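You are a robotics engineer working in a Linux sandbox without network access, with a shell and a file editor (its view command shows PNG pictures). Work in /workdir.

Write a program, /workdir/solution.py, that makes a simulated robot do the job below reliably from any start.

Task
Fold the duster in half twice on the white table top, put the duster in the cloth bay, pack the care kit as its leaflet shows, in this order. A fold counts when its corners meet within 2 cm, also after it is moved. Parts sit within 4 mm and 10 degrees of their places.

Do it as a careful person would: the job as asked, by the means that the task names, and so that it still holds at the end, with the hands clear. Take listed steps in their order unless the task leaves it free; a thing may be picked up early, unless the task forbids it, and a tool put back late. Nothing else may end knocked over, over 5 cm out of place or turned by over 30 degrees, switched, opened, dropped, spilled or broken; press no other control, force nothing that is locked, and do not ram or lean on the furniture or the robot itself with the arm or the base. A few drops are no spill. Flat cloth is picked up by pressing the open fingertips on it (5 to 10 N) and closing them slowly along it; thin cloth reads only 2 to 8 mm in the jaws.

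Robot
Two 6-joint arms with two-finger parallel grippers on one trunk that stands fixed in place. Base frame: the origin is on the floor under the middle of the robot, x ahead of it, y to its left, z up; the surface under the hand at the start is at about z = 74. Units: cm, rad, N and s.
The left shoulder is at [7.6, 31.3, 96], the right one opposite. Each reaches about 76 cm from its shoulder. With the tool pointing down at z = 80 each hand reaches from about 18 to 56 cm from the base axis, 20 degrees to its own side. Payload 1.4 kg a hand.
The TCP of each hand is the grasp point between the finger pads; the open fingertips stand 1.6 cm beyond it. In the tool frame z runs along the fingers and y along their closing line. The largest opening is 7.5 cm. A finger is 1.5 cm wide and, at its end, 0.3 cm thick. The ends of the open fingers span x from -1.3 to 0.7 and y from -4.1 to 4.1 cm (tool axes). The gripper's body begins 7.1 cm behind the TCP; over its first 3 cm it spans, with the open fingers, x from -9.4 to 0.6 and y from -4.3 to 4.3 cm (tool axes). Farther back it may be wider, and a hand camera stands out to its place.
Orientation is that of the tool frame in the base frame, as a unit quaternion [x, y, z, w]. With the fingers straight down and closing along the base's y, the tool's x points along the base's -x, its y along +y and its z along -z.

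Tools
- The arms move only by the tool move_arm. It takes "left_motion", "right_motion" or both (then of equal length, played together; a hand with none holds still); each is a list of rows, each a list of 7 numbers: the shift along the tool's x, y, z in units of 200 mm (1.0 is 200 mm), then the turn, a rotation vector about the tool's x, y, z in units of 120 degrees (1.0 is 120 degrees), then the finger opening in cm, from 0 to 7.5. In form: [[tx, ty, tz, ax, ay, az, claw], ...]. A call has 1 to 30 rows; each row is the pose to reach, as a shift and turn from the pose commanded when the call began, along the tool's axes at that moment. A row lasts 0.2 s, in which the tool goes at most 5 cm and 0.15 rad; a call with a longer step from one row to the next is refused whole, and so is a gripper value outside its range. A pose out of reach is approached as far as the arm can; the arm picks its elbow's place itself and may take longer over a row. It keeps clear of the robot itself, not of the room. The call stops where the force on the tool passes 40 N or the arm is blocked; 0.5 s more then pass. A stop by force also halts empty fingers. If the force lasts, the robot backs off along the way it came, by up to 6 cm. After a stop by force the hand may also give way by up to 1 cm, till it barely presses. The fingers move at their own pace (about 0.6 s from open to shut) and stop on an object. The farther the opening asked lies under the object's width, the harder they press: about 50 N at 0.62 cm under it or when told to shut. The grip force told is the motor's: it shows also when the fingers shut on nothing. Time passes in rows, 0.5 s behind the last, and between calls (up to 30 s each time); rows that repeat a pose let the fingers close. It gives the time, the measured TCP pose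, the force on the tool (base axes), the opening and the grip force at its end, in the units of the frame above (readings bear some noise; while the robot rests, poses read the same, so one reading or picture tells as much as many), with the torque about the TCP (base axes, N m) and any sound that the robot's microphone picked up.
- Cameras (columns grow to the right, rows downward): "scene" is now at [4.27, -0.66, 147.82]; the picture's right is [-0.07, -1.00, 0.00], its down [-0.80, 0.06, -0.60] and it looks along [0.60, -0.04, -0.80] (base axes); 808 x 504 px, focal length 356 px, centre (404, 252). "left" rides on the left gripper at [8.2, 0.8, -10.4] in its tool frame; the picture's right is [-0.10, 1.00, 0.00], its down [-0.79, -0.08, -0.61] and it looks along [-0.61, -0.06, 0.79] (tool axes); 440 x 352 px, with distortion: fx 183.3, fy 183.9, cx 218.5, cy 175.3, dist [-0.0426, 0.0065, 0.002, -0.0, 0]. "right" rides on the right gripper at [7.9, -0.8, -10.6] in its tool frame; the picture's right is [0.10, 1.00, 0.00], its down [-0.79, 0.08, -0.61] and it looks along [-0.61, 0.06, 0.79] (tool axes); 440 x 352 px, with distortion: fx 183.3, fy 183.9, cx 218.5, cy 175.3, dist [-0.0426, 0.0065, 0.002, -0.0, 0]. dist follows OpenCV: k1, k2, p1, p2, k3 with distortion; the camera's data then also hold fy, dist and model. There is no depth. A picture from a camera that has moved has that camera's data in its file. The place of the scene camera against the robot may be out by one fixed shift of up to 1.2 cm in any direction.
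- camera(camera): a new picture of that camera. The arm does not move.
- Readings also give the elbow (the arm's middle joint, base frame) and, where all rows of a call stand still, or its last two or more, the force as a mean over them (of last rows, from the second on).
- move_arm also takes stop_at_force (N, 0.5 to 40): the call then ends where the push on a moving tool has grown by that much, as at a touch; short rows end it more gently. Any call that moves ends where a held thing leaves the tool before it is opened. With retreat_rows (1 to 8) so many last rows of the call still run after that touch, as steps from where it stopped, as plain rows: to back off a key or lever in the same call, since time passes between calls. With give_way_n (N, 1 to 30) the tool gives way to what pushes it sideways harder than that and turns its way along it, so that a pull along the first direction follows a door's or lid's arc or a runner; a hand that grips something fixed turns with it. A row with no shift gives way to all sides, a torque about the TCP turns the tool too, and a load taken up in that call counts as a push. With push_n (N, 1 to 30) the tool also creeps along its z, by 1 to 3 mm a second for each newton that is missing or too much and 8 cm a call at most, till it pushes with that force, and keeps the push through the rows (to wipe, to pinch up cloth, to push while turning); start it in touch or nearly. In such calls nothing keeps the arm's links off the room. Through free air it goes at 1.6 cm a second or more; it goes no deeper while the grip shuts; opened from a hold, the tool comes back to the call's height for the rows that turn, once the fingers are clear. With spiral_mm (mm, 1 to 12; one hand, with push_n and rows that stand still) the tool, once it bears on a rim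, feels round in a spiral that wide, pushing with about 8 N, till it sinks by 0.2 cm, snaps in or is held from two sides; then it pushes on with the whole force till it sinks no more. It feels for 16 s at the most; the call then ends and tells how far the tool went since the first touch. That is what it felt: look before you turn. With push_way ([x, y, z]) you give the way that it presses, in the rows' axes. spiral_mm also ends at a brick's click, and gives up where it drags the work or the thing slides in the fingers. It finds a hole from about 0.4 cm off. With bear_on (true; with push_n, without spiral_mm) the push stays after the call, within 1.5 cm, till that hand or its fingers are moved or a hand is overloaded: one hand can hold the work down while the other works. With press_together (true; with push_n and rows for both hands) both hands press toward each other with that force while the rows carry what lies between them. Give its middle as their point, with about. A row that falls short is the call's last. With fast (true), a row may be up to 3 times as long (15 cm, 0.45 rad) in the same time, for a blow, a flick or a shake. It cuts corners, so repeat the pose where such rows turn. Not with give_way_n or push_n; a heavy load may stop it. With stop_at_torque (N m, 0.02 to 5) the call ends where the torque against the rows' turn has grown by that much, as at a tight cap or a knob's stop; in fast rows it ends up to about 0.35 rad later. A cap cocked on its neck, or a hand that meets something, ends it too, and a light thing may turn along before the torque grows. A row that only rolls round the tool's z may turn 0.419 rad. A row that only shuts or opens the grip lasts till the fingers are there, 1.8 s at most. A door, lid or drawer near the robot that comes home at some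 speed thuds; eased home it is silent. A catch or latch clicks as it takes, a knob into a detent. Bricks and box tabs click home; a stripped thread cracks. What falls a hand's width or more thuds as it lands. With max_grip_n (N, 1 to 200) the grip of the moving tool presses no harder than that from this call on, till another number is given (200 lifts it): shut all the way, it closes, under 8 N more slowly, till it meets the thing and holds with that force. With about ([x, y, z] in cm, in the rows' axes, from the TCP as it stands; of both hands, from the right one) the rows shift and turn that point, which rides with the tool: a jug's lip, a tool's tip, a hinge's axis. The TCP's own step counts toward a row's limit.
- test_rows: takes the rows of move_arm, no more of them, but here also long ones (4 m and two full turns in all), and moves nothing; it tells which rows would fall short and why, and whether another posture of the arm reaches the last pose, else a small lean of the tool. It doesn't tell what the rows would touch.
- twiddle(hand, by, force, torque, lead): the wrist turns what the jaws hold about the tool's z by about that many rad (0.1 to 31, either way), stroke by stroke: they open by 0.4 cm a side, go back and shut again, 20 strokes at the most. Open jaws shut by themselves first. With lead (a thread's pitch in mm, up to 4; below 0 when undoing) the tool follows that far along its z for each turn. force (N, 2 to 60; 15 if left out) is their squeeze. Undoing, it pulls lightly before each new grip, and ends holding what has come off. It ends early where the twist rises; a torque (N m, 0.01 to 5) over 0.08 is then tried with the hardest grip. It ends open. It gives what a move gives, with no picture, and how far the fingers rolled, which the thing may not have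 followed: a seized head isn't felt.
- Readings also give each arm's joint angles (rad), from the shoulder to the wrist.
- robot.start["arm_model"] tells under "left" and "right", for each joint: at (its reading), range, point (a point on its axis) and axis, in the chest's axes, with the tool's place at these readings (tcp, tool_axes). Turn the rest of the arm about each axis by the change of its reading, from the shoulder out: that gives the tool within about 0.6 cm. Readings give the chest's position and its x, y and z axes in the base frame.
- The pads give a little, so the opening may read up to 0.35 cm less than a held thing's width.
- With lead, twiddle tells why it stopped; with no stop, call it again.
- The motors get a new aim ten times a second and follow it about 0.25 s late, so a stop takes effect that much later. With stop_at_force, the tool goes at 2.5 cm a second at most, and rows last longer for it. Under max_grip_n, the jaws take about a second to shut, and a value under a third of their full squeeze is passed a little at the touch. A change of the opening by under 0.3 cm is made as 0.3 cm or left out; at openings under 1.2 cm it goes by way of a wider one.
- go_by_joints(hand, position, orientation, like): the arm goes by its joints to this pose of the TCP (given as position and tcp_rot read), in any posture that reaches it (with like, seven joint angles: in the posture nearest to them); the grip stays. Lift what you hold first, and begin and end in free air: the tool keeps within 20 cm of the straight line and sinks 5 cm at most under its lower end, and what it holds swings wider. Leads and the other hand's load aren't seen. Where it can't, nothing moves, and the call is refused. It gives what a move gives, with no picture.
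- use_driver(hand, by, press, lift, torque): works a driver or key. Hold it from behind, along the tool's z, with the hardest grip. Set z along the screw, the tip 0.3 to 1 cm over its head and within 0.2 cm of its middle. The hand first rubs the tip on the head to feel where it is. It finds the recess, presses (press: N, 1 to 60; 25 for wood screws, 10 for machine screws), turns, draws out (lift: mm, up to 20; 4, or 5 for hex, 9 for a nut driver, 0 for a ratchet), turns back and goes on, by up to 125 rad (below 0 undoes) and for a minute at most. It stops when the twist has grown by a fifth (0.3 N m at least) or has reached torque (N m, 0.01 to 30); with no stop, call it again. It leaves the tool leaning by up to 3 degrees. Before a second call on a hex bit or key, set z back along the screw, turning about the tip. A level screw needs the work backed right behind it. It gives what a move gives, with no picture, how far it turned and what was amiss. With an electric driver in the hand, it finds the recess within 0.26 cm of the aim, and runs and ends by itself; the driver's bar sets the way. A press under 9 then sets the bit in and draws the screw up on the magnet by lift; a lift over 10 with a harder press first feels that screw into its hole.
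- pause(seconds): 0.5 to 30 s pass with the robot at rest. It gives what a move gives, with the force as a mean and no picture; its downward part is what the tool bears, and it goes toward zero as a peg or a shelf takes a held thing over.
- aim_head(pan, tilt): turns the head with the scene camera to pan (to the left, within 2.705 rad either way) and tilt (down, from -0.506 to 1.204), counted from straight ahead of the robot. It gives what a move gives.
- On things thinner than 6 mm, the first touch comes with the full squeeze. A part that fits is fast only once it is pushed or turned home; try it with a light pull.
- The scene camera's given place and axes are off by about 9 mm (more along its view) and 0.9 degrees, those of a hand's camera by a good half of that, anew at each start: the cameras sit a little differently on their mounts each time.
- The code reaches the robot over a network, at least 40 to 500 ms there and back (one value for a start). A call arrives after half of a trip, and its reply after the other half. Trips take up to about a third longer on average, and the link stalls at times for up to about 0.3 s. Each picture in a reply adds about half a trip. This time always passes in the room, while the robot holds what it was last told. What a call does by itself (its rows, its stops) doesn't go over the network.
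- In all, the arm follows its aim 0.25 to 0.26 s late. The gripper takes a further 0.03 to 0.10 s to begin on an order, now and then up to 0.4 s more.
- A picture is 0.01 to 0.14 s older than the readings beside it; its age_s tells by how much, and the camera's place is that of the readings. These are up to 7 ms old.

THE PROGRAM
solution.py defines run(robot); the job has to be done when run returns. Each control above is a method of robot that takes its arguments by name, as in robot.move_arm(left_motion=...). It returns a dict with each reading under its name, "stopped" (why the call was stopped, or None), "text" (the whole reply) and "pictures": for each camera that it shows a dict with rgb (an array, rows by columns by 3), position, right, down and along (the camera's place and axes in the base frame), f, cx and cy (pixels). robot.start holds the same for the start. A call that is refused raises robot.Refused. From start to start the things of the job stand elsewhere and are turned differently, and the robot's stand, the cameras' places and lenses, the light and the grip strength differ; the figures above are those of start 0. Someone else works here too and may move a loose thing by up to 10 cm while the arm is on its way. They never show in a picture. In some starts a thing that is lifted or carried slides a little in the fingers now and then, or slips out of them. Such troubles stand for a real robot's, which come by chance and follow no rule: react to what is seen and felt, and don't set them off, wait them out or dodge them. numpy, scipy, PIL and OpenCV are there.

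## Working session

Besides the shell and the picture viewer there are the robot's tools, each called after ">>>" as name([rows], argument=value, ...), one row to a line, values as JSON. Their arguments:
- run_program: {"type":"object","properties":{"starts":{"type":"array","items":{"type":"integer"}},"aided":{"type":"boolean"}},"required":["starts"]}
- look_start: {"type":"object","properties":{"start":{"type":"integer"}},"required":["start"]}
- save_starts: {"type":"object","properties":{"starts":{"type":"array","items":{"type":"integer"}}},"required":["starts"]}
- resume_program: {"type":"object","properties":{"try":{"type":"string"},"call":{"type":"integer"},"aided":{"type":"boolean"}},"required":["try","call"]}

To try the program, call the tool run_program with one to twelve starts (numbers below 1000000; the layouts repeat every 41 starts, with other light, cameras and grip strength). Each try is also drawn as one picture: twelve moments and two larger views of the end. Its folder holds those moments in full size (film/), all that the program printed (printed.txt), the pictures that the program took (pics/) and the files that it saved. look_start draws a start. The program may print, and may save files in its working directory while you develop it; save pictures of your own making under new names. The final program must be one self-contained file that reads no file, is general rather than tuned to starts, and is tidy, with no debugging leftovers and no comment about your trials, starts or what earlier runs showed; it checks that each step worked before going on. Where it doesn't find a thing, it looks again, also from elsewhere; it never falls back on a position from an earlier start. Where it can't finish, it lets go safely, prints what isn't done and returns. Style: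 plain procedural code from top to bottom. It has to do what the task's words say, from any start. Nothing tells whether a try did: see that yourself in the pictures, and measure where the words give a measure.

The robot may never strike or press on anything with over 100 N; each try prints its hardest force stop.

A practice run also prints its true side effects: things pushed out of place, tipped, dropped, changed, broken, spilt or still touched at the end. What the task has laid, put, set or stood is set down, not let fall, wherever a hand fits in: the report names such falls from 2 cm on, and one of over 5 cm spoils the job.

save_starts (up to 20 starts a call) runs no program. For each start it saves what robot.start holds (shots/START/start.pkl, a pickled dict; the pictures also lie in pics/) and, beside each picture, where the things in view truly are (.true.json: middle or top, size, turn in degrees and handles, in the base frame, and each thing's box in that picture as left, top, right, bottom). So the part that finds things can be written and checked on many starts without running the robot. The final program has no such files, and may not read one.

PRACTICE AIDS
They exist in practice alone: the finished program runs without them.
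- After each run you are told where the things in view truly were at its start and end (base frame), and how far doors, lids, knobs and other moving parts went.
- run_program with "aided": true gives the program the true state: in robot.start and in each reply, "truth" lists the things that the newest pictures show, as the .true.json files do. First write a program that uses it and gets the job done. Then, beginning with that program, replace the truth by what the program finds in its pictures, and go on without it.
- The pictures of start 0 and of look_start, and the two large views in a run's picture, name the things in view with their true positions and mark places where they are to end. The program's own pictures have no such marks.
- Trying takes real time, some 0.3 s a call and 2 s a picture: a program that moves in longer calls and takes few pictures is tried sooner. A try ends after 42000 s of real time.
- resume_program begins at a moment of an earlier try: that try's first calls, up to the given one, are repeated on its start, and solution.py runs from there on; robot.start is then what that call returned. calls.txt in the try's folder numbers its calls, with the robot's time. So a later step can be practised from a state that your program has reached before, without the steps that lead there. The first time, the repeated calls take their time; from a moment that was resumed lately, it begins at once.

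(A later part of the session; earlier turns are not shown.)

```bash
cd /workdir/dev; sed -n 1,420p e_cloth.py
```

```text
# ---------------------------------------------------------------- seeing the duster

CLOTH = 28.8
CLOTH_Z = TABLE_Z + 0.15
SPACING = 0.25


def cloth_mask(view, pale=False):
    """Which pixels show the orange duster. Seen at a flat angle it is pale; against the caddy's card it must not be."""
    view = leaving_out(view, [placed(PARTS[name]["edges"][0], pose) for name, pose in S["parts"].items()])
    caddy = np.vstack([placed(CADDY["edges"][0] * [1, 1, up], S["caddy"]) for up in (0, 1)])
    off_caddy = leaving_out(view, [caddy])["free"] > 0
    red, yellow, _ = np.moveaxis(cv2.GaussianBlur(view["tones"], (0, 0), 0.6), -1, 0)
    core = (red > 0.26) & (red < 0.72) & (yellow > np.where(off_caddy, 0.3 if pale else 0.52, 0.6))
    core = cv2.dilate(cv2.morphologyEx(np.uint8(core), cv2.MORPH_OPEN, np.ones((2, 2))), np.ones((5, 5)))
    return core * (red + yellow > np.where(off_caddy, 0.45 if pale else 0.55, 0.9)) * view["free"]


def cloth_outline(view, middle, reach, z=CLOTH_Z):
    """The duster's outline on the level z within reach of middle, anticlockwise in even steps; or None."""
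    steps = np.arange(-reach, reach, 0.125)
    places = np.stack(np.broadcast_arrays(middle[0] + steps, middle[1] + steps[:, None], z), -1)
    on_table = (np.abs(places[..., :2] - S["table"]) < TABLE_HALF + 2).all(-1)
    covered = sample(np.float32(cloth_mask(view)), project(view, places), 0) * on_table
    contours = cv2.findContours(np.uint8(cv2.GaussianBlur(covered, (0, 0), 1.0) > 0.45), cv2.RETR_EXTERNAL,
                                cv2.CHAIN_APPROX_NONE)[0]
    largest = max(contours, key=cv2.contourArea, default=None)
    if largest is None or cv2.contourArea(largest) < 12 * 64:
        return None
    points = places[largest[:, 0, 1], largest[:, 0, 0], :2]
    points = points if cv2.contourArea(largest, oriented=True) > 0 else points[::-1]
    points = sum(np.roll(points, shift, 0) for shift in (-1, 0, 1)) / 3
    way = np.append(0, np.cumsum(np.linalg.norm(np.diff(points, axis=0), axis=1)))
    return np.stack([np.interp(np.arange(0, way[-1], SPACING), way, column) for column in points.T], 1)


def area_of(outline):
    return cv2.contourArea(np.float32(outline))


def see_cloth(tag=""):
    """The duster's outline from the head; if it does not show there, from the hands that are free."""
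    view = look("scene")
    outline = cloth_outline(view, S["zone"] + [14, 0], 45)
    top(tag, view, outline)  # DEV
    for hand in SIDE:
        if outline is None and not any(map(has_cloth, SIDE)):
            views = overviews(at(S["zone"] + [8, 20 * SIDE[hand]], TABLE_Z), hand)
            outlines = [cloth_outline(view, S["zone"] + [14, 0], 45) for view in views]
            outline = max((one for one in outlines if one is not None), key=area_of, default=None)
    if outline is None:
        raise Failed("the duster is not to be found")
    return outline


def line_of(points):
    """The line through these points: a point on it, its direction, and their mean distance from it."""
    _, sizes, axes = np.linalg.svd(points - points.mean(0), full_matrices=False)
    return points.mean(0), axes[0] * np.sign(axes[0] @ (points[-1] - points[0])), sizes[1] / math.sqrt(len(points))


def leg_of(outline, corner, way, first, last):
    """The outline between two distances from a corner, anticlockwise (way 1) or clockwise."""
    return outline[(corner["index"] + int(way) * np.arange(round(first / SPACING), round(last / SPACING))) % len(outline)]


def corner_at(outline, index, first, last):
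    """The corner at this point of the outline, judged by its legs between two distances from there: its tip, the way
    into the cloth, and a flaw below 1 if it is square. Legs that begin farther off pass over a dog-ear."""
    corner = {"index": index, "tip": outline[index], "legs": last}
    (a, along_a, rough_a), (b, along_b, rough_b) = (line_of(leg_of(outline, corner, way, first, last)) for way in (1, -1))
    angle = wrap(angle_of(along_b) - angle_of(along_a))
    corner["inward"] = heading(angle_of(along_a) + angle % (2 * math.pi) / 2)
    if not 0.6 < angle < 2.5:
        return dict(corner, flaw=9.0)
    crossing = a + along_a * np.linalg.solve(np.column_stack([along_a, -along_b]), b - a)[0]
    blunt = max(0.0, norm(crossing - corner["tip"]) - first + 0.55)
    flaw = norm([(angle - math.pi / 2) / 0.5, max(rough_a, rough_b) / 0.25, blunt / 0.9, 0.6 * (first > 1)])
    return dict(corner, tip=corner["tip"] + (crossing - corner["tip"]) * (flaw < 1) * (1.0 if first > 1 else 0.5), flaw=flaw)


def corners_of(outline):
    """The corners at all points where the outline sticks out."""
    ahead, behind = np.roll(outline, -8, 0) - outline, outline - np.roll(outline, 8, 0)
    bend = np.arctan2(behind[:, 0] * ahead[:, 1] - behind[:, 1] * ahead[:, 0], (ahead * behind).sum(1))
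    sharpest = np.max([np.roll(bend, shift) for shift in range(-7, 8)], 0)
    return [min(corner_at(outline, i, 0.75, 4.75), corner_at(outline, i, 2.75, 7.0), key=lambda corner: corner["flaw"])
            for i in np.nonzero((bend == sharpest) & (bend > 0.6))[0]]


def corner_in(view, corner, reach, z=CLOTH_Z):
    """Fits a right angle to the duster in a close picture, within reach of this corner. Gives it, or None."""
    legs = corner.get("legs", 4.75)
    steps = np.arange(-reach - legs - 1.5, reach + legs + 1.5, 0.1)
    pixels = project(view, np.stack(np.broadcast_arrays(corner["tip"][0] + steps, corner["tip"][1] + steps[:, None], z), -1))
    free = sample(view["free"], pixels, 0)
    inside = cv2.GaussianBlur((2 * sample(np.float32(cloth_mask(view, True)), pixels, 0) - 1) * free, (0, 0), 2.0)
    shifts, best = grid((-reach, -reach), (reach, reach), 0.1), (0.55, None)
    lengths, depths = np.repeat(np.linspace(0.18, 0.95, 13) * legs, 6), np.tile(np.linspace(-0.75, 0.75, 6), 13)
    for turn in np.linspace(-8, 8, 13) / legs ** 2:
        a, b = (heading(angle_of(corner["inward"]) + turn + side * math.pi / 4) for side in (1, -1))
        probes = np.vstack([np.outer(lengths, a) + np.outer(depths, b), np.outer(lengths, b) + np.outer(depths, a)])
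        scores = (sample(inside, (shifts[:, None] + probes - steps[0]) / 0.1) * np.tile(np.sign(depths), 2)).mean(1)
        scores -= 0.02 * np.linalg.norm(shifts, axis=1) + 0.05 * abs(turn)
        if scores.max() > best[0]:
            shift = shifts[scores.argmax()]
            blunt = sample(inside, (shift + np.array([[0.45, 0.45], [0.8, 0.4], [0.4, 0.8]]) @ [a, b] - steps[0]) / 0.1).mean() < 0
            best = (scores.max(), dict(corner, tip=corner["tip"] + shift, inward=unit(a + b), blunt=blunt))
    found = best[1] or corner  # DEV
    keep(view, view["name"] + "_corner", [at(found["tip"] + 3 * k * heading(angle_of(found["inward"]) + s * math.pi / 4), z) for k in (0, 1) for s in (1, -1)])  # DEV
    print("corner", view["name"], "%.2f" % best[0], corner["tip"], found["tip"] - corner["tip"], "%.2f" % wrap(angle_of(found["inward"]) - angle_of(corner["inward"])), near_corner(found["tip"]), "BLUNT" * int(found.get("blunt", 0)))  # DEV
    return best[1]


def rectangle_of(outline):
    """The rectangle round an outline: its middle, its long side's heading (ahead or to the right), length and width."""
    middle, sizes, angle = cv2.minAreaRect(np.float32(outline))
    angle = wrap(math.radians(angle + 90 * (sizes[1] > sizes[0])) + math.pi / 4, math.pi) - math.pi / 4
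    return np.array(middle), angle, max(sizes), min(sizes)


def openness(outline):
    return area_of(outline) / CLOTH ** 2


# ---------------------------------------------------------------- holding the duster

# A scoop has one fingertip on the table this far outside an edge, and the other on the cloth this far inside it:
# deep to take the edge doubled, or shallow to take it flat.
OUTSIDE, DEEP, SHALLOW = 1.2, 4.0, 2.4
# The hands scoop an edge this far in from its corners, and pinch a corner this far from its tip.
INSET, OFF_TIP = 1.5, 2.7
# Held by a hem, the duster hangs this long. One layer reads less than TWO_LAYERS between the fingers.
HANGS, TWO_LAYERS = 25.8, 0.26
# Laying an end down, the fingers trail by this angle and stop this far short of its place.
TRAIL, HELD = 0.65, 2.6
# The hands keep an edge taut by drawing this much apart.
TAUT = 0.6
SHAKE = 6.0


class LostHold(Exception):
    """The duster is not in the fingers as it should be."""


def has_cloth(hand):
    return S["grip"][hand] < 0.5 and gap(hand) > max(0.07, S["grip"][hand] + 0.03)


def tip_of(hand):
    return placed(TIP, S["pose"][hand])


def between_hands():
    return (tip_of("left") - tip_of("right"))[:2]


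def holding(hand, spot, height, R, towards=None):
    """The pose with the fingertips at this height over spot, leaning outwards as far as the reach needs."""
    tip = at(spot, S["felt table"][hand] + height)
    axis = at(left_of(heading(bearing(hand, spot)) if towards is None else towards), 0)
    for lean in np.arange(0, 1.2, 0.025):
        leant = rot(-lean * axis) @ R
        if margin(hand, tip - leant @ TIP, leant, slice(1, 4)) > 0.1:
            break
    return tip - leant @ TIP, leant


def pitch_for(span):
    """How far two hands that face each other lean apart, with their fingertips this far from each other."""
    return max(0.22, 1.12 - 0.045 * span)


def facing(end, ahead, span, stations):
    """The ways of both hands, facing each other across a line that runs ahead to end, through stations: how far
    short of that end, how high, and how much the fingers trail."""
    along = left_of(ahead)
    return {hand: [holding(hand, end + side * span / 2 * along - short * ahead, height,
                           rot(at(along * sum(trail), 0)) @ tool(angle_of(-side * along), pitch_for(span)), ahead)
                   for short, height, *trail in stations] for hand, side in SIDE.items()}


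def abreast(stations, span):
    """The same over the zone, through stations (how far from its near end, how high)."""
    return facing(S["zone"], heading(0), span, [(-x, height) for x, height in stations])


def in_caddy_frame(spots):
    return (spots - S["caddy"][0][:2]) @ S["caddy"][1][:2, :2]


def level_at(spot):
    """How high over the table the duster rests at this spot."""
    x, y = in_caddy_frame(spot)
    if abs(x) > CADDY_HALF[0] or abs(y) > CADDY_HALF[1]:
        return 0.0
    return FLOOR_Z if x > BAY_X - BAY_HALF else FOAM_Z


def cloth_obstacles():
    """What a hand has to keep off when it reaches for the duster, which may lie on the caddy or in its bay."""
    things = obstacles(("duster", "caddy", "bay"))
    pieces = [(-11, 0, 6.35, 11, FOAM_Z - 0.6)] + [(BAY_X + 10.8 * x, 10.8 * y, 0.5 + 10.5 * abs(y), 0.5 + 10.5 * abs(x), RIM_Z)
                                                   for x, y in ((1, 0), (-1, 0), (0, 1), (0, -1))]
    for k, (x, y, half_x, half_y, height) in enumerate(pieces):
        things[k] = (chain(S["caddy"], (np.array([x, y, 0]), np.eye(3))), np.array([half_x, half_y, height]), False)
    return things


def pinching(hand, spot, yaws, pitch):
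    """The first pose with both fingertips on spot, closing across one of yaws and clear of everything; or None."""
    things = cloth_obstacles()
    for yaw in yaws:
        for lean in sorted(pitch + np.arange(-0.7, 0.6, 0.1), key=lambda lean: abs(lean - pitch - 0.01)):
            R = tool(yaw, lean)
            pose = (at(spot, TABLE_Z + level_at(spot) + 0.7 * abs(math.sin(lean))) - R @ TIP, R)
            if -0.55 < lean < 0.75 and min(margin(hand, *raised(pose, up)) for up in (0, 5)) > 0.08 and \
                    clearance(placed(hand_points(5.5), raised(pose, 0.3)), things) > 0.6 and has_room(hand, pose):
                return pose
    return None


def hold_at(hand, spot, yaws, pitch, opening=DEEP + OUTSIDE, corner=None, still=(0, 0)):
    """A plan for a pinch, or None if the hand cannot get there. The hand's camera will aim it by the corner. The
    finger on the side that still points to keeps its place while they close."""
    pose = pinching(hand, spot, yaws, pitch)
    return pose and {"pose": pose, "spot": spot, "yaws": np.array(yaws), "pitch": pitch, "opening": opening,
                     "corner": corner, "still": np.array(still)}


def corner_hold(hand, corner, way, pitch, inset, depth, outside=OUTSIDE):
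    """The plan for pinching the edge that leaves a corner anticlockwise (way 1) or clockwise: inset along that edge,
    with one fingertip at this depth inside it and the other one outside."""
    along, inward = (heading(angle_of(corner["inward"]) + side * way * math.pi / 4) for side in (-1, 1))
    return hold_at(hand, corner["tip"] + along * inset + inward * (depth - outside) / 2,
                   angle_of(along) + np.array([0, 0.25, -0.25]), pitch, depth + outside, corner, inward * (outside > 0))


def fit_together(holds):
    """Whether both hands can take their holds, and the poses a little higher, without meeting each other."""
    if not all(holds.values()):
        return False
    poses = {hand: holds[hand]["pose"] for hand in SIDE}
    clouds = [placed(hand_points(5.5), pose) for pose in poses.values()]
    nearer = 0.5 * unit(poses["right"][0] - poses["left"][0]) - [0, 1.2, 0]
    ways = {hand: [(poses[hand][0] + nearer * side * inward + UP * up, poses[hand][1])
                   for inward, up in ((-6, 14), (1, 14), (1, 9), (1, 5), (1, 0.5))] for hand, side in SIDE.items()}
    return cKDTree(clouds[0]).query(clouds[1])[0].min() > 2.5 and accepted(ways)


def approach(goals):
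    """Takes the empty hands over everything to these poses; one after the other if they meet on the way."""
    ways = {hand: way_over(hand, goal) for hand, goal in goals.items()}
    if not travel({hand: way[:1] * (max(map(len, ways.values())) - len(way)) + way for hand, way in ways.items()}):
        withdraw([hand for hand in SIDE if not has_cloth(hand)])
        if not all(go_over(hand, goal) for hand, goal in sorted(goals.items(), key=lambda pair: -pair[1][0][0])):
            raise LostHold


def press(frames, force, **options):
    """Runs the rows with the fingertips pressed on what lies under them."""
    down = np.mean([R.T @ -UP for _, R, _ in frames[0].values()], 0)
    return play(frames, push_n=force, push_way=[float(v) for v in unit(down)], **options)


def give_of(hand, pose):
    """How far a pressed arm gives: outwards, and along its fingers."""
    return 0.018 * (pose[0] - BASE[hand])[:2] + 1.3 * pose[1][:2, 2]


def bear_evenly(poses, force):
    """Presses the open fingertips down at these poses and rolls the hands till both tips bear alike."""
    shifts = {hand: -give_of(hand, pose) for hand, pose in poses.items()}
    turns = {hand: at(0.025 * left_of(heading(bearing(hand, p))), 0) for hand, (p, R) in poses.items()}
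    gains, levers = {hand: 0.02 for hand in poses}, {hand: 0.0 for hand in poses}
    for rows in (7, 3, 3, 3, 3, 3):
        press([{hand: (S["aim"][hand][0] + at(shifts[hand] * share, -0.04 * (k + 1)),
                       rot(turns[hand] * share) @ S["aim"][hand][1], S["grip"][hand]) for hand in poses}
               for k, share in enumerate(np.linspace(0, 1, rows) if rows > 3 else np.ones(rows))], force)
        bearing_well = []
        for hand, pose in poses.items():
            axis = unit(np.cross(pose[1][:, 1], UP))
            twist, load = axis @ S["last"][hand + "_wrist_torque"], S["last"][hand + "_ft_force"][2]
            lever = np.clip(100 * twist / max(load, 3.0) / (S["grip"][hand] / 2), -1, 1)
            gains[hand] *= 0.55 if lever * levers[hand] < -0.1 else 1.0
            shifts[hand], turns[hand] = 0.5 * (placed(TIP, pose) - tip_of(hand))[:2], gains[hand] * lever * axis
            levers[hand] = lever
            bearing_well.append(abs(lever) < 0.45 and load > 0.7 * force)
            print("   bear", hand, "%.2f" % lever, load, -2 * shifts[hand])  # DEV
        if all(bearing_well):
            break
    for hand, pose in poses.items():
        S["felt table"][hand] = TABLE_Z + np.clip((tip_of(hand) - placed(TIP, pose))[2] - 0.1, -0.7, 0.7)


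def pinch(holds, force):
    """Pinches up the cloth as planned and lifts it a little."""
    poses, openings = ({hand: hold[key] for hand, hold in holds.items()} for key in ("pose", "opening"))
    if not play(rows_through([{hand: (*raised(pose, up), openings[hand]) for hand, pose in poses.items()}
                              for up in (3.0, 1.2, 0.8)], 3.0)):
        raise LostHold
    behind = {hand: np.clip(S["aim"][hand][0] - S["pose"][hand][0], -0.8, 0.8) for hand in poses}
    play([{hand: (p + behind[hand] * [1, 1, 0.5] + UP * 0.5, R, openings[hand]) for hand, (p, R) in poses.items()}] * 2)
    bear_evenly(poses, force)
    down = {hand: tip_of(hand) - placed(TIP, pose) for hand, pose in poses.items()}  # DEV
    for _ in range(3):
        openings = {hand: min(openings[hand], gap(hand)) * (gap(hand) > 0.5) for hand in poses}
        shares = [*np.linspace(0, 1, round(max(openings.values()) / 0.4) + 1), 1]
        if press([{hand: (S["aim"][hand][0] + at(holds[hand]["still"] * S.get("share", 0.45) * share * opening, -0.04 * (k + 1)),
                          S["aim"][hand][1], float(opening * (1 - share))) for hand, opening in openings.items()}
                  for k, share in enumerate(shares)], force):
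            break
    S["grip"].update({hand: 0.0 for hand in poses})
    got = {hand: tip_of(hand) - placed(TIP, pose) for hand, pose in poses.items()}  # DEV
    play(rows_through([{hand: (*raised(S["aim"][hand], 4.0), 0.0) for hand in poses}] * 2, 2.0))
    resync(*poses)
    picture(list(poses)[0])  # DEV
    for hand in poses: print("   pinch", hand, placed(TIP, poses[hand])[:2], "open %.1f" % holds[hand]["opening"], "down", down[hand], "got", got[hand], "gap", gap(hand), near_corner3(tip_of(hand)))  # DEV


def aimed(hand, hold, layers):
    """The same plan after a look with the hand's camera; None if the duster is no longer there, or its corner is
    not found where several layers are to be taken."""
    view, corner, spot = look(hand), hold["corner"], hold["spot"]
    z = CLOTH_Z + 0.1 * (layers - 1) + level_at(spot)
    seen = corner and corner_in(view, corner, 2.5, z)
    if seen is None:
        pixels = project(view, np.column_stack([grid(spot - 3.5, spot + 3.5, 0.5), np.full(225, z)]))
        covered = sample(np.float32(cloth_mask(view, True)), pixels, 0).sum()
        return hold if covered >= 0.15 * sample(view["free"], pixels, 0).sum() and layers == 1 else None
    turn = wrap(angle_of(seen["inward"]) - angle_of(corner["inward"]))
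    R = rot([0, 0, turn])[:2, :2]
    return hold_at(hand, seen["tip"] + R @ (spot - corner["tip"]), hold["yaws"] + turn, hold["pitch"], hold["opening"],
                   seen, R @ hold["still"])


def hovering(hold):
    """The pose over a hold from which the hand's camera also sees its corner."""
    p, R = hold["pose"]
    to_corner = hold["corner"]["tip"] - hold["spot"] if hold["corner"] else np.zeros(2)
    return p + at(unit(to_corner) * max(0.3 * norm(to_corner), norm(to_corner) - 2.5), 5.0), R


def take_up(holds, force=6, layers=1):
    """The hands go to their holds and pinch up the duster; one that gets nothing tries again, reaching farther in.
    Gives the holds taken."""
    S["grip"].update({hand: hold["opening"] for hand, hold in holds.items()})
    approach({hand: hovering(hold) for hand, hold in holds.items()})
    hands = list(holds)
    for _ in range(3):
        holds = dict(holds, **{hand: aimed(hand, holds[hand], layers) for hand in hands})
        if not all(holds.values()):
            break
        pinch({hand: holds[hand] for hand in hands}, force)
        hands = [hand for hand in holds if not has_cloth(hand)]
        if not hands:
            return holds
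        for hand in hands:
            holds[hand] = dict(holds[hand], opening=min(OPEN, holds[hand]["opening"] + 0.8),
                               spot=holds[hand]["spot"] + 0.4 * holds[hand]["still"], still=0.5 * holds[hand]["still"])
        play([{hand: (*hovering(holds[hand]), holds[hand]["opening"]) for hand in hands}] * 3)
    raise LostHold


def carry_cloth(ways, step=3.0):
    """Takes the hands that hold the duster along their ways. After a stop they go on if they still hold it."""
    frames = rows_through(frames_along(ways, step))
    for _ in range(4):
        if play(frames) or not all(map(has_cloth, ways)):
            break
        nearest = np.argmin([sum(norm(frame[hand][0] - S["pose"][hand][0]) for hand in ways) for frame in frames])
        frames = frames[min(nearest + 2, len(frames) - 1):]
    if not all(has_cloth(hand) and norm(way[-1][0] - S["pose"][hand][0]) < 8 for hand, way in ways.items()):
        raise LostHold


def let_go(*hands, wide=3.0):
    """Opens the fingers close over the table and lifts them off the cloth."""
    play([{hand: (*raised(S["aim"][hand], 0.05 * k), wide * min(k, 5) / 5) for hand in hands} for k in range(1, 7)])
    travel({hand: [raised(S["aim"][hand], 7.0)] for hand in hands}, step=2.5)


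def withdraw(hands=tuple(SIDE)):
    """Takes the hands up and apart, then out of the head's view."""
    ways = {}
    for hand in hands:
        p, R = S["aim"][hand]
        if abs(p[1]) < 40:
            away = p + [max(0.0, 28 - p[0]), 8 * SIDE[hand], 7 * (p[2] < 92)]
            ways[hand] = [(away, wrist_pose(hand, away, wrist_angles(hand, p, R)))]
    if ways:
        travel(ways)
    park(*hands)


def trailing_way(hand):
    """A way that lifts the duster off the table and draws it across the zone, so that its farthest corner trails."""
    side, here = SIDE[hand], tip_of(hand)[:2]
    first, last = S["zone"] + [7, -16 * side], S["zone"] + [12, 18 * side]
    way = [(here, 8 + 2 * level_at(here)), (0.6 * here + 0.4 * (S["zone"] + [12, 0]), 28), (first + [2, 6 * side], 39), (first, 39),
           (0.9 * first + 0.1 * last, 34), (0.1 * first + 0.9 * last, 4), (last, 2)]
    return [holding(hand, spot, height, tool(-0.7 * side, 0.3)) for spot, height in way]


def lay_aside():
    """After a mishap: lays down in the zone what a hand still holds, and takes the hands away."""
    resync(*SIDE)
    holders = [hand for hand in SIDE if has_cloth(hand)]
    high = any(tip_of(hand)[2] > TABLE_Z + 8 for hand in holders)
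    if len(holders) == 2 and high:
        travel(abreast([(2, 20), (20, 2)], max(11.0, norm(between_hands()) - 1)))
    empty = [hand for hand in SIDE if hand not in holders]
    S["grip"].update({hand: 3.0 for hand in empty})
    withdraw(empty)
    if len(holders) == 1 and high:
        travel({holders[0]: trailing_way(holders[0])})
    if holders:
        travel({hand: [raised(S["aim"][hand], min(0.0, TABLE_Z + level_at(tip_of(hand)[:2]) + 2 - tip_of(hand)[2]))]
```

```bash
cd /workdir/dev; sed -n 420,862p e_cloth.py
```

```text
        travel({hand: [raised(S["aim"][hand], min(0.0, TABLE_Z + level_at(tip_of(hand)[:2]) + 2 - tip_of(hand)[2]))]
                for hand in holders})
        let_go(*holders)
    withdraw()


# ---------------------------------------------------------------- spreading the duster

def hanging_stations(x):
    """Stations that lift the duster from where the hands hold it till it hangs free at x."""
    here = (tip_of("left") + tip_of("right"))[0] / 2 - S["zone"][0]
    return [(0.85 * here + 0.15 * x, 13), (0.4 * here + 0.6 * x, 25), (x, HANGS + 4)]


def shake(hands, reach):
    """Shakes out the hanging duster."""
    start = {hand: S["aim"][hand] for hand in hands}
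    hanging("before", hands)  # DEV
    play([{hand: (p + reach * jolt * np.array([1.0, 0, 0.5]), R, 0.0) for hand, (p, R) in start.items()}
          for jolt in [1, 0] * 5 + [0.5] + [0] * 6], fast=True)
    hanging("after", hands)  # DEV


def lay_out(span, length=None):
    """Lifts the duster by both hands and lays it down going away from the robot, so that its lower end trails.
    If it is not known how it hangs, the hands first draw it taut."""
    carry_cloth(abreast(hanging_stations(2), span))
    while span - norm(between_hands()) < 1.2 and span < 40 and not length:
        span += 2.5
        carry_cloth(abreast([(2, HANGS + 4)], span))
    if not length:
        span = norm(between_hands())
        length = HANGS - 6 * (span > 31)
        carry_cloth(abreast([(2, HANGS + 4)], span))
    print("taut at", round(norm(between_hands()), 1), gap("left"), gap("right"))  # DEV
    shake(SIDE, SHAKE)
    # The lower end first only grazes the table, so that it trails and does not tuck under.
    graze = [(max(21.0 - S["zone"][0], -7), length + 0.8)] * 4 + [(5, length - 0.9), (9, length - 3)]
    carry_cloth(abreast(graze + [(length + 3, 2.2)], span), 2.0)
    S["trailing"] = S["zone"]


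def edge_holds(corners, top_only, way=1):
    """The plans for both hands at the corners of an edge that faces the robot (way 1) or away from it. With both
    fingertips on the cloth they take only its top layer."""
    inset, reach = (INSET + 0.8, (5.7, -0.5)) if top_only else (INSET, (S.get("scoop", SHALLOW), OUTSIDE))
    pitch = pitch_for(norm(corners["left"]["tip"] - corners["right"]["tip"]) - 2 * inset)
    return {hand: corner_hold(hand, corner, way * SIDE[hand], pitch, inset, *reach) for hand, corner in corners.items()}


def by_edge(outline, corners):
    """Hangs the duster by the corners of an edge. If that is a whole hem, it is folded in half; else laid out."""
    top_only = openness(outline) < 0.6
    holds = edge_holds(corners, top_only)
    if not fit_together(holds):
        return False
    top("edge", pts=[hold["spot"] for hold in holds.values()], outline=outline); print("EDGE", top_only)  # DEV
    if not top_only and norm(corners["left"]["tip"] - corners["right"]["tip"]) > 27.6: mark("edge%d" % _N[0])  # DEV
    seen = [hold["corner"] for hold in take_up(holds).values()]
    length = norm(seen[0]["tip"] - seen[1]["tip"])
    whole = not top_only and length > CLOTH - 0.6 and all("blunt" in corner for corner in seen)
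    span = norm(between_hands())
    print("   edge %.2f span %.2f" % (length, span), whole, gap("left"), gap("right"))  # DEV
    if not (whole and max(map(gap, SIDE)) < TWO_LAYERS and first_fold(span + TAUT)):
        lay_out(span, HANGS - top_only)
        let_go(*SIDE)
    return True


def end_hold(hand, end, other):
    """The plan for pinching a point that sticks out, facing the other hand's point."""
    along = other - end["tip"]
    inward = unit(end["inward"] + 0.3 * unit(along) * (end["flaw"] > 1))
    return hold_at(hand, end["tip"] + OFF_TIP * inward, [angle_of(inward + weight * unit(along)) for weight in (0.3, 2, 9)],
                   pitch_for(norm(along) - 4))


def by_apex(hand):
    """With the duster laid out between two points: this hand lets go and takes the corner that trails, which is a
    neighbour of the other hand's corner. Then both lay the duster out by that hem."""
    other = other_hand(hand)
    let_go(hand)
    withdraw([hand])
    held, outline = tip_of(other)[:2], see_cloth("apex")
    apexes = [corner for corner in corners_of(outline) if corner["flaw"] < 1.6 and 18 < norm(held - corner["tip"]) < 30
              and min((held - corner["tip"]) * [1, -SIDE[hand]]) > 7]
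    hold = apexes and end_hold(hand, min(apexes, key=lambda corner: corner["tip"][0] + 3 * corner["flaw"]), held)
    if hold:
        print("APEX", hold["spot"])  # DEV
        take_up({hand: hold})
        lay_out(max(norm(between_hands()) - 1, 15.0))
        let_go(hand, other)
    else:
        let_go(other)


def by_ends(outline, left, right):
    """Takes two points that stick out and lays the duster out between them."""
    holds = {"left": end_hold("left", left, right["tip"]), "right": end_hold("right", right, left["tip"])}
    if not fit_together(holds):
        return False
    top("ends", pts=[hold["spot"] for hold in holds.values()], outline=outline); print("ENDS")  # DEV
    take_up(holds)
    lay_out(max(norm(between_hands()) - 1, 15.0))
    let_go(*SIDE)
    return True


def by_point(outline, spot, inward):
    """One hand takes the top layer near the border and draws the duster across the zone. The other one takes the
    corner that trails, and both lay it out."""
    for hand in sorted(SIDE, key=lambda hand: norm(spot - BASE[hand][:2]) + 15 * SIDE[hand] * inward[1]):
        hold = hold_at(hand, spot, angle_of(inward) + np.array([0, 0.5, -0.5, math.pi, 1, -1]), 0.1, 4.6)
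        if hold:
            break
    else:
        return False
    top("trail", pts=[hold["spot"]], outline=outline); print("TRAIL")  # DEV
    take_up({hand: hold})
    way = trailing_way(hand)
    carry_cloth({hand: way[:4]}, 3.5)
    shake([hand], SHAKE)
    carry_cloth({hand: way[4:]}, 3.5)
    other, held = other_hand(hand), tip_of(hand)[:2]
    tail = max(corners_of(see_cloth("tail")), key=lambda end: norm(end["tip"] - held), default=None)
    hold = tail and norm(tail["tip"] - held) > 18 and end_hold(other, tail, held)
    if hold and gap(hand) < 0.45:
        take_up({other: hold})
        lay_out(max(norm(between_hands()) - 1, 15.0))
        by_apex(hand if gap(other) < 0.3 else other)
    else:
        let_go(hand)
        S["trailing"] = tail["tip"] if tail else S["zone"]
    return True


def ways_to_spread(outline):
    """What the duster might be taken by: (merit, the step, its arguments)."""
    corners, middle, found = corners_of(outline), outline.mean(0), []
    for first in corners:
        from_tail, flaw = norm(first["tip"] - S["trailing"]), min(first["flaw"], 1.5)
        is_clean = flaw < 1 and from_tail < 12
        inward = unit(first["inward"] + unit(middle - first["tip"]) * (not is_clean))
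        found.append((12 + 25 * (openness(outline) < 0.56) + 0.5 * norm(first["tip"] - middle) - 0.2 * from_tail - 2 * flaw,
                      by_point, (first["tip"] + inward * (OFF_TIP if is_clean else 4.2), inward)))
        for second in corners:
            between, along = first["tip"] - second["tip"], (second["index"] - first["index"]) % len(outline) * SPACING
            length, flaws = norm(between), (flaw, min(second["flaw"], 1.5))
            if unit(between)[1] > 0.5 and length > 17:
                found.append((min(length, 28) - 4 * sum(flaws) - 0.3 * (first["tip"] + second["tip"] - 2 * middle)[0],
                              by_ends, (first, second)))
                if max(flaws) < 1.1 and 24.5 < length < CLOTH + 1.2 and 21 < along < length + 1.5 and openness(outline) > 0.45:
                    merit = 65 if length > CLOTH - 1.2 else 40
                    found.append((merit - sum(flaws), by_edge, ({"left": first, "right": second},)))
    for k in range(0, len(outline), 16):
        inward = left_of(unit(outline[k] - outline[k - 8]))
        found.append((0.0, by_point, (outline[k - 4] + 4.2 * inward, inward)))
    return found


def spread_more(outline, chance):
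    """Makes the most promising step towards a duster that hangs by one hem; chance varies the choice."""
    def rank(way):
        return chance * S["dice"].normal() - way[0] + 15 * (way[1] is not by_point and way[1].__name__ == S["last step"])

    for _, step, arguments in sorted(ways_to_spread(outline), key=rank):
        if step(outline, *arguments):
            S["last step"] = step.__name__
            return
    raise Failed("the duster lies out of reach")


# ---------------------------------------------------------------- folding

# How far short of the far end, and how high, the hands pass as they lay half of the duster down and turn back over it.
FOLDING = [(1, HANGS - 0.9), (5, 23), (10.5, 20), (15, 17.3), (18.3, 14.5), (16, 11), (13, 9.2), (9.5, 6.3, 0.3 * TRAIL)]


def end_corners(end, outward, width):
    """By hand, the corners of an end of this width as they should be."""
    along = left_of(outward) * np.sign(outward[0])
    return {hand: {"tip": end + side * width / 2 * along, "inward": unit(-outward - side * along), "legs": 7.0}
            for hand, side in SIDE.items()}


def slip_off(way, *hands):
    """Lets go of what was laid down going this way: the upper fingers open, then the lower ones slide out."""
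    start, frames = {hand: S["aim"][hand] for hand in hands}, []
    steps = [(opening, 0, 0) for opening in (0.7, 1.4, 2.0, 2.0)] + [(2.0, ahead, 0) for ahead in np.arange(0.7, 5.0, 0.7)]
    for opening, ahead, up in steps + [(2.0, 5.3, 1.0), (2.0, 5.3, 3.5)]:
        frames.append({})
        for hand, (p, R) in start.items():
            tip = placed(TIP, (p, R)) + R[:, 1] * np.sign(R[:2, 1] @ -way) * opening / 2 + at(way * ahead, up)
            frames[-1][hand] = (*holding(hand, tip[:2], tip[2] - S["felt table"][hand], R), opening)
    play(frames)


def lay_on(far, span, height, held, inset=None):
    """Lays the end that the hands hold, this far from its edge, on the far corners. With an inset the left hand comes
    down that far from its corner; else the hands share what is left of the span."""
    ahead = -left_of(unit(far["left"]["tip"] - far["right"]["tip"]))
    for stations in ([(held + 3.0, height + 2.0, TRAIL)] * 2, [(held + 0.8, height + 0.5, TRAIL)] + [(held, height, TRAIL)] * 2):
        ends = {hand: corner["tip"] + (S["aim"][hand][0] - S["pose"][hand][0])[:2] * [0, 1] for hand, corner in far.items()}
        end = (ends["left"] + ends["right"]) / 2 if inset is None else ends["left"] - left_of(ahead) * (span / 2 + inset)
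        carry_cloth(facing(end, ahead, span, stations), 1.2)
        if len(stations) == 2:
            far = {hand: corner_in(look(hand), dict(corner, legs=4.75), 1.5, CLOTH_Z + 0.2) or corner for hand, corner in far.items()}
    for hand in SIDE: keep(look(hand), "down"); print("DOWN", hand, "tip-far", (tip_of(hand)[:2] - far[hand]["tip"]) @ np.array([ahead, left_of(ahead)]).T, tr() and [(np.array(c) + at(gauge(), 0) - tip_of(hand)).round(1).tolist() for c in tr()[0] if norm(c - tip_of(hand)) < 7])  # DEV
    slip_off(ahead, *SIDE)
    return far, ahead


def pat(corners, yaws):
    """A pinch leaves a corner curled. The shut fingertips brush these corners outwards and hold them flat."""
    def poses(inside, height):
        return {hand: holding(hand, corner["tip"] + inside * corner["inward"], levels[hand] + height, tool(yaws[hand]))
                for hand, corner in corners.items()}

    def run_through(stations, step):
        play(rows_through([{hand: (*pose, 0.0) for hand, pose in poses(*station).items()} for station in stations], step))

    levels = {hand: level_at(corner["tip"]) for hand, corner in corners.items()}
    S["grip"].update({hand: 0.0 for hand in corners})
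    travel({hand: [pose] for hand, pose in poses(5.5, 4.0).items()})
    run_through([(5.5, 1.2)] + [(5.5, -0.4)] * 3, 1.0)
    levels = {hand: tip_of(hand)[2] - S["felt table"][hand] for hand in corners}
    print("   pat levels", levels, [S["last"][hand + "_ft_force"] for hand in corners])  # DEV
    run_through([(5.5, 0.9), (5.5, 0.7), (0.8, 0.6)], 0.7)
    patted("swept", corners)  # DEV
    run_through([(0.8, 1.5), (2.5, 4.0)], 1.5)
    corners = {hand: corner_in(look(hand), corner, 3.0, CLOTH_Z + level_at(corner["tip"])) or corner for hand, corner in corners.items()}
    run_through([(1.3, 2.5)] + [(0.8, -0.6)] * 15, 1.0)
    patted("held", corners)  # DEV
    run_through([(0.8, 1.0), (1.5, 4.0)], 1.5)
    patted("free", corners)  # DEV


def first_fold(span):
    """With a hem in the hands: hangs the duster, lays its lower half down towards the robot and the hem on its far
    end. Tells whether that end came to lie flat; if not, the hands still hold the duster."""
    end = np.array([max(43.0, S["zone"][0] + 14.5), max(0.5, S["zone"][1])])
    carry_cloth(abreast(hanging_stations(end[0] + 8 - S["zone"][0]), span))
    carry_cloth(facing(end, heading(0), span, [(-8, HANGS + 2)] + [(-8, HANGS + 0.8)] * 4 + FOLDING), 1.5)
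    far = {hand: corner_in(look(hand), corner, 4.0) for hand, corner in end_corners(end, heading(0), CLOTH).items()}
    between = all(far.values()) and far["left"]["tip"] - far["right"]["tip"]
    print("FAR", between, norm(between), tr())  # DEV
    if abs(norm(between) - CLOTH - 0.15) > 1.2:
        return False
    far, ahead = lay_on(far, span, 1.1, HELD)
    S["folds"] = 1
    for hand in SIDE: keep(look(hand), "laid" + hand)  # DEV
    print("LAID", strip_err(ahead))  # DEV
    pat(far, {hand: -0.5 * side for hand, side in SIDE.items()})
    samples1(end, ahead)  # DEV
    return True


def unfold(outline):
    """Takes the top layer of a first fold that has gone wrong and lays the duster out again."""
    middle, angle, length, width = rectangle_of(outline)
    ahead = heading(angle + math.pi / 2)
    holds = edge_holds(end_corners(middle + ahead * width / 2, ahead, length), True, -1)
    print("UNFOLD")  # DEV
    if fit_together(holds):
        take_up(holds)
        lay_out(CLOTH - 4.8, HANGS - 1)
        let_go(*SIDE)


def turn_strip(outline):
    """Presses both hands on the duster that is folded once and turns it on the table till it points ahead."""
    middle, first, _, _ = rectangle_of(outline)
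    goal, frames = S["zone"] + [17, -1], []
    for share in [0] * 5 + list(np.linspace(0, 1, 20)) + [1] * 2:
        angle, centre = first * (1 - share), middle + share * (goal - middle)
        frames.append({hand: holding(hand, centre - side * 9 * heading(angle), 0.5, rot([-0.3 * side * math.cos(angle), 0, 0])
                                     @ tool(angle + 0.455 - 0.925 * side)) for hand, side in SIDE.items()})
    S["grip"].update({hand: 0.0 for hand in SIDE})
    approach({hand: raised(pose, 4.0) for hand, pose in frames[0].items()})
    if play(rows_through([{hand: (*raised(pose, up), 0.0) for hand, pose in frames[0].items()} for up in (1.5, 0.3, 0.3)], 2.0)):
        press([{hand: (p - at(give_of(hand, (p, R)), 0) * min(k / 4, 1), R, 0.0) for hand, (p, R) in frame.items()}
               for k, frame in enumerate(frames)], 4)
    travel({hand: [raised(S["aim"][hand], 3.0)] for hand in SIDE}, 2.0)


def take_both_layers(corners, ahead):
    """Takes the near end of the strip. A scoop would leave the lower of the two loose corners lying. So the right hand
    takes the crease and stands the end up against the left hand's inner finger; then the outer finger closes on both."""
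    P = S["P"]
    opening, pitch = P["depth"] + 1.8, 0.68
    drawn = dict(corners["left"], tip=corners["left"]["tip"] - 1.5 * ahead - 1.0 * left_of(ahead),
                 inward=heading(angle_of(ahead) - 0.65), legs=4.75)
    holds = {"left": corner_hold("left", drawn, 1, pitch, P["inset"], P["depth"], 1.8),
             "right": corner_hold("right", corners["right"], -1, 0.1, *P["crease"])}
    if not all(holds.values()):
        raise LostHold
    S["grip"]["left"] = opening
    take_up({"right": holds["right"]}, layers=2)
    carry_cloth({"right": [holding("right", tip_of("right")[:2], 1.3, tool(angle_of(left_of(ahead)), 0.35))]})
    approach({"left": hovering(holds["left"])})
    hold = aimed("left", holds["left"], 2)
    if hold is None:
        raise LostHold
    R = rot(at(-P["tilt"] * left_of(ahead), P["yaw"])) @ hold["pose"][1]
    inner = R[:, 1] * np.sign(R[:2, 1] @ ahead) / 2
    fence = hold["spot"] + heading(angle_of(hold["corner"]["inward"]) + math.pi / 4) * opening / 2
    p = at(fence, S["felt table"]["left"] + 0.8 + 2 * inner[2] * opening) - inner * opening - R @ TIP
    play(rows_through([{"left": (p + UP * up, R, opening)} for up in (3.0, 0.6, 0.4)], 3.0))
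    p = p + np.clip(S["aim"]["left"][0] - S["pose"]["left"][0], -0.8, 0.8) * [1, 1, 0]
    play([{"left": (p, R, opening)}] * 2)
    tent("crease", ahead)  # DEV
    carry_cloth({"right": [holding("right", fence + P["K"][0] * ahead - P["K"][1] * left_of(ahead), P["K"][2],
                                   rot(at(0.4 * left_of(ahead), 0)) @ tool(angle_of(left_of(ahead)), 0.85), ahead)]}, 1.0)
    tent("raised", ahead)  # DEV
    play([{"left": (p + inner * (opening - now), R, float(now))} for now in [*np.arange(opening, 0.5, -0.35), 0, 0, 0]])
    tent("shut", ahead)  # DEV
    return fence


def second_fold(outline):
    """Folds the strip into a square: takes its near end, draws the strip into reach, and lays that end on the far one."""
    middle, angle, length, width = rectangle_of(outline)
    set_layers(heading(angle))  # DEV
    ahead = heading(angle)
    pin = take_both_layers(end_corners(middle - ahead * length / 2, -ahead, width), ahead)
    span = width - 1.3
    here, end = pin - left_of(ahead) * span / 2, np.array([max(43.0, S["zone"][0] + 14.5), S["zone"][1]])
    carry_cloth(facing(here, ahead, span, [(-2, 7)]), 1.5)
    tent("up", ahead)  # DEV
    carry_cloth(facing(here, ahead, span, [(-3, 13)]), 2.0)
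    carry_cloth(facing(end, heading(0), span, [(7, 21)] + FOLDING[:1]), 1.5)
    keep(look("right"), "hang")  # DEV
    carry_cloth(facing(end, heading(0), span, FOLDING[1:5]), 1.5)
    keep(look("right"), "hang")  # DEV
    carry_cloth(facing(end, heading(0), span, FOLDING[5:]), 1.5)
    far = {hand: corner_in(look(hand), corner, 4.5, CLOTH_Z + 0.45 - 0.25 * SIDE[hand])
           for hand, corner in end_corners(end, heading(0), width).items()}
    print("far", layers(heading(0)))  # DEV
    if not all(far.values()):
        raise LostHold
    far, ahead = lay_on(far, span, 1.3, 3.0, 0.6)
    S["folds"], S["open corner"] = 2, angle_of(ahead) + math.pi / 4
    keep(look("left"), "released"); print("RELEASED", layers(ahead))  # DEV
    withdraw(["right"])
    pat({"left": far["left"]}, {"left": -0.5})
    print("PATTED", layers(ahead))  # DEV


# ---------------------------------------------------------------- putting the duster in the bay

def diagonal_of(outline):
    """The middle of the folded duster, and the way from there to its open corner."""
    middle, angle, length, width = rectangle_of(outline)
    S["open corner"] += wrap(angle + math.pi / 4 - S["open corner"], math.pi / 2)
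    out = heading(S["open corner"])
    return middle, out * (width + length) / math.sqrt(8)


def stow(outline):
    """Scoops up the corner where both creases meet, which holds all layers alike, and tows the duster into the bay."""
    middle, diagonal = diagonal_of(outline)
    inward, depth = unit(diagonal), 5.0
    hold = hold_at("right", middle - diagonal + inward * (depth - OUTSIDE) / 2,
                   angle_of(inward) - math.pi / 2 + np.array([0, 0.2, -0.2, 0.4]), 0.1, depth + OUTSIDE,
                   {"tip": middle - diagonal, "inward": inward})
    if hold is None:
        raise LostHold
    pose = take_up({"right": hold}, 8, 4)["right"]["pose"]
    watch("right", "got"); print("GOT", layers(heading(S["open corner"] - math.pi / 4)))  # DEV
    here, bay = tip_of("right")[:2], placed(np.array([BAY_X, 0, 0]), S["caddy"])[:2]
    way = heading(angle_of(S["caddy"][1][:, 0]) - 0.87)
    swing = wrap(angle_of(way) - angle_of(-diagonal))
    approach = np.maximum(bay - 25 * way, [28, -math.inf])
    stations = [(here - 2 * unit(diagonal), 3, 0), (0.6 * here + 0.4 * approach, 3, 0.6), (approach, 3.5, 1)]
    stations += [(bay + way * gone, height, 1) for gone, height in ((-19, 6), (-14, 7), (-9, 6.5), (-1.5, 5.2))]
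    carry_cloth({"right": [holding("right", spot, height, rot([0, 0, swing * share]) @ pose[1])
                           for spot, height, share in stations]}, 1.5)
    watch("right", "wall"); print("WALL", layers(heading(angle_of(-way) - math.pi / 4)))  # DEV
    carry_cloth({"right": [holding("right", bay + way * gone, height, rot([0, 0, swing]) @ pose[1])
                           for gone, height in ((2, 3.2), (5.5, 1.6))]}, 1.2)
    R = S["aim"]["right"][1]
    play([{"right": (*holding("right", bay + way * (5.5 + opening / 2), 1.6, R), opening)} for opening in (0.6, 1.2, 1.8, 2.4, 3.0, 3.0)])
    travel({"right": [(S["aim"]["right"][0] - R[:, 2] * 5, R), raised(S["aim"]["right"], 8.0)]}, 2.0)
    S["folds"], S["open corner"] = 3, angle_of(-way)


def corner_view(hand, outline):
    """A close picture of the folded duster's open corner, from outside and above."""
    middle, diagonal = diagonal_of(outline)
    spot = middle + diagonal - 2.5 * unit(diagonal)
    S["grip"][hand] = OPEN
    yaw = bearing(hand, spot) + np.clip(wrap(angle_of(-diagonal) - bearing(hand, spot)), -1.85, 1.85)
    go_over(hand, holding(hand, spot, 3.0 + 4 * level_at(spot), tool(yaw, 0.0)))
    return look(hand)


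def is_strip(outline):
    _, _, length, width = rectangle_of(outline)
    print("is_strip", width, length, area_of(outline) / (width * length))  # DEV
    return 13.9 < width < 15.7 and 28 < length < 31.5 and area_of(outline) > 0.9 * width * length


def is_square(outline):
    _, _, length, width = rectangle_of(outline)
    print("is_square", width, length, area_of(outline) / (width * length))  # DEV
    return 13.5 < width and length < 16.3 and area_of(outline) > 0.84 * width * length


def is_in_bay(outline):
    return np.abs(in_caddy_frame(outline) - [BAY_X, 0]).max() < BAY_HALF + 0.6


# ---------------------------------------------------------------- the cloth's place

def choose_zone():
    """The middle of the near end of the patch of table on which the duster is spread."""
    x, y = S["table"]
    S["zone"] = np.array([max(25.0, x - 33), max(y + 1.5, -1.5)])
    S["felt table"] = {hand: TABLE_Z for hand in SIDE}


def in_zone(spots, extra=0.0):
    x, y = (spots - S["zone"]).T
    return (x < 40 + extra) & (y < 26 + extra)


def note_duster(outline):
    (x, y), sizes, angle = cv2.minAreaRect(np.float32(outline))
    S["duster"] = ((np.array([x, y, TABLE_Z]), rot([0, 0, math.radians(angle)])), np.append(sizes, 4.4) / 2, False)


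def clear_zone():
    """Stands the parts that are in the duster's way farther to the left."""
    for _ in range(16):
        check_parts()
        extra = {name: 5.0 if name == "bottle" else PARTS[name]["size"][0] / 2 - 1 for name in S["parts"]}
        names = [name for name, pose in S["parts"].items() if in_zone(pose[0][:2], extra[name])]
        names.sort(key=lambda name: (name != "bottle", norm(S["parts"][name][0][:2] - BASE["left"][:2])))
        if not any(shift_part("left", name, S["zone"] + [8, 40], lambda spots: ~in_zone(spots, extra[name] + 1.5))
                   for name in names):
            print("zone left with", names)  # DEV
            break
        park("left")
```

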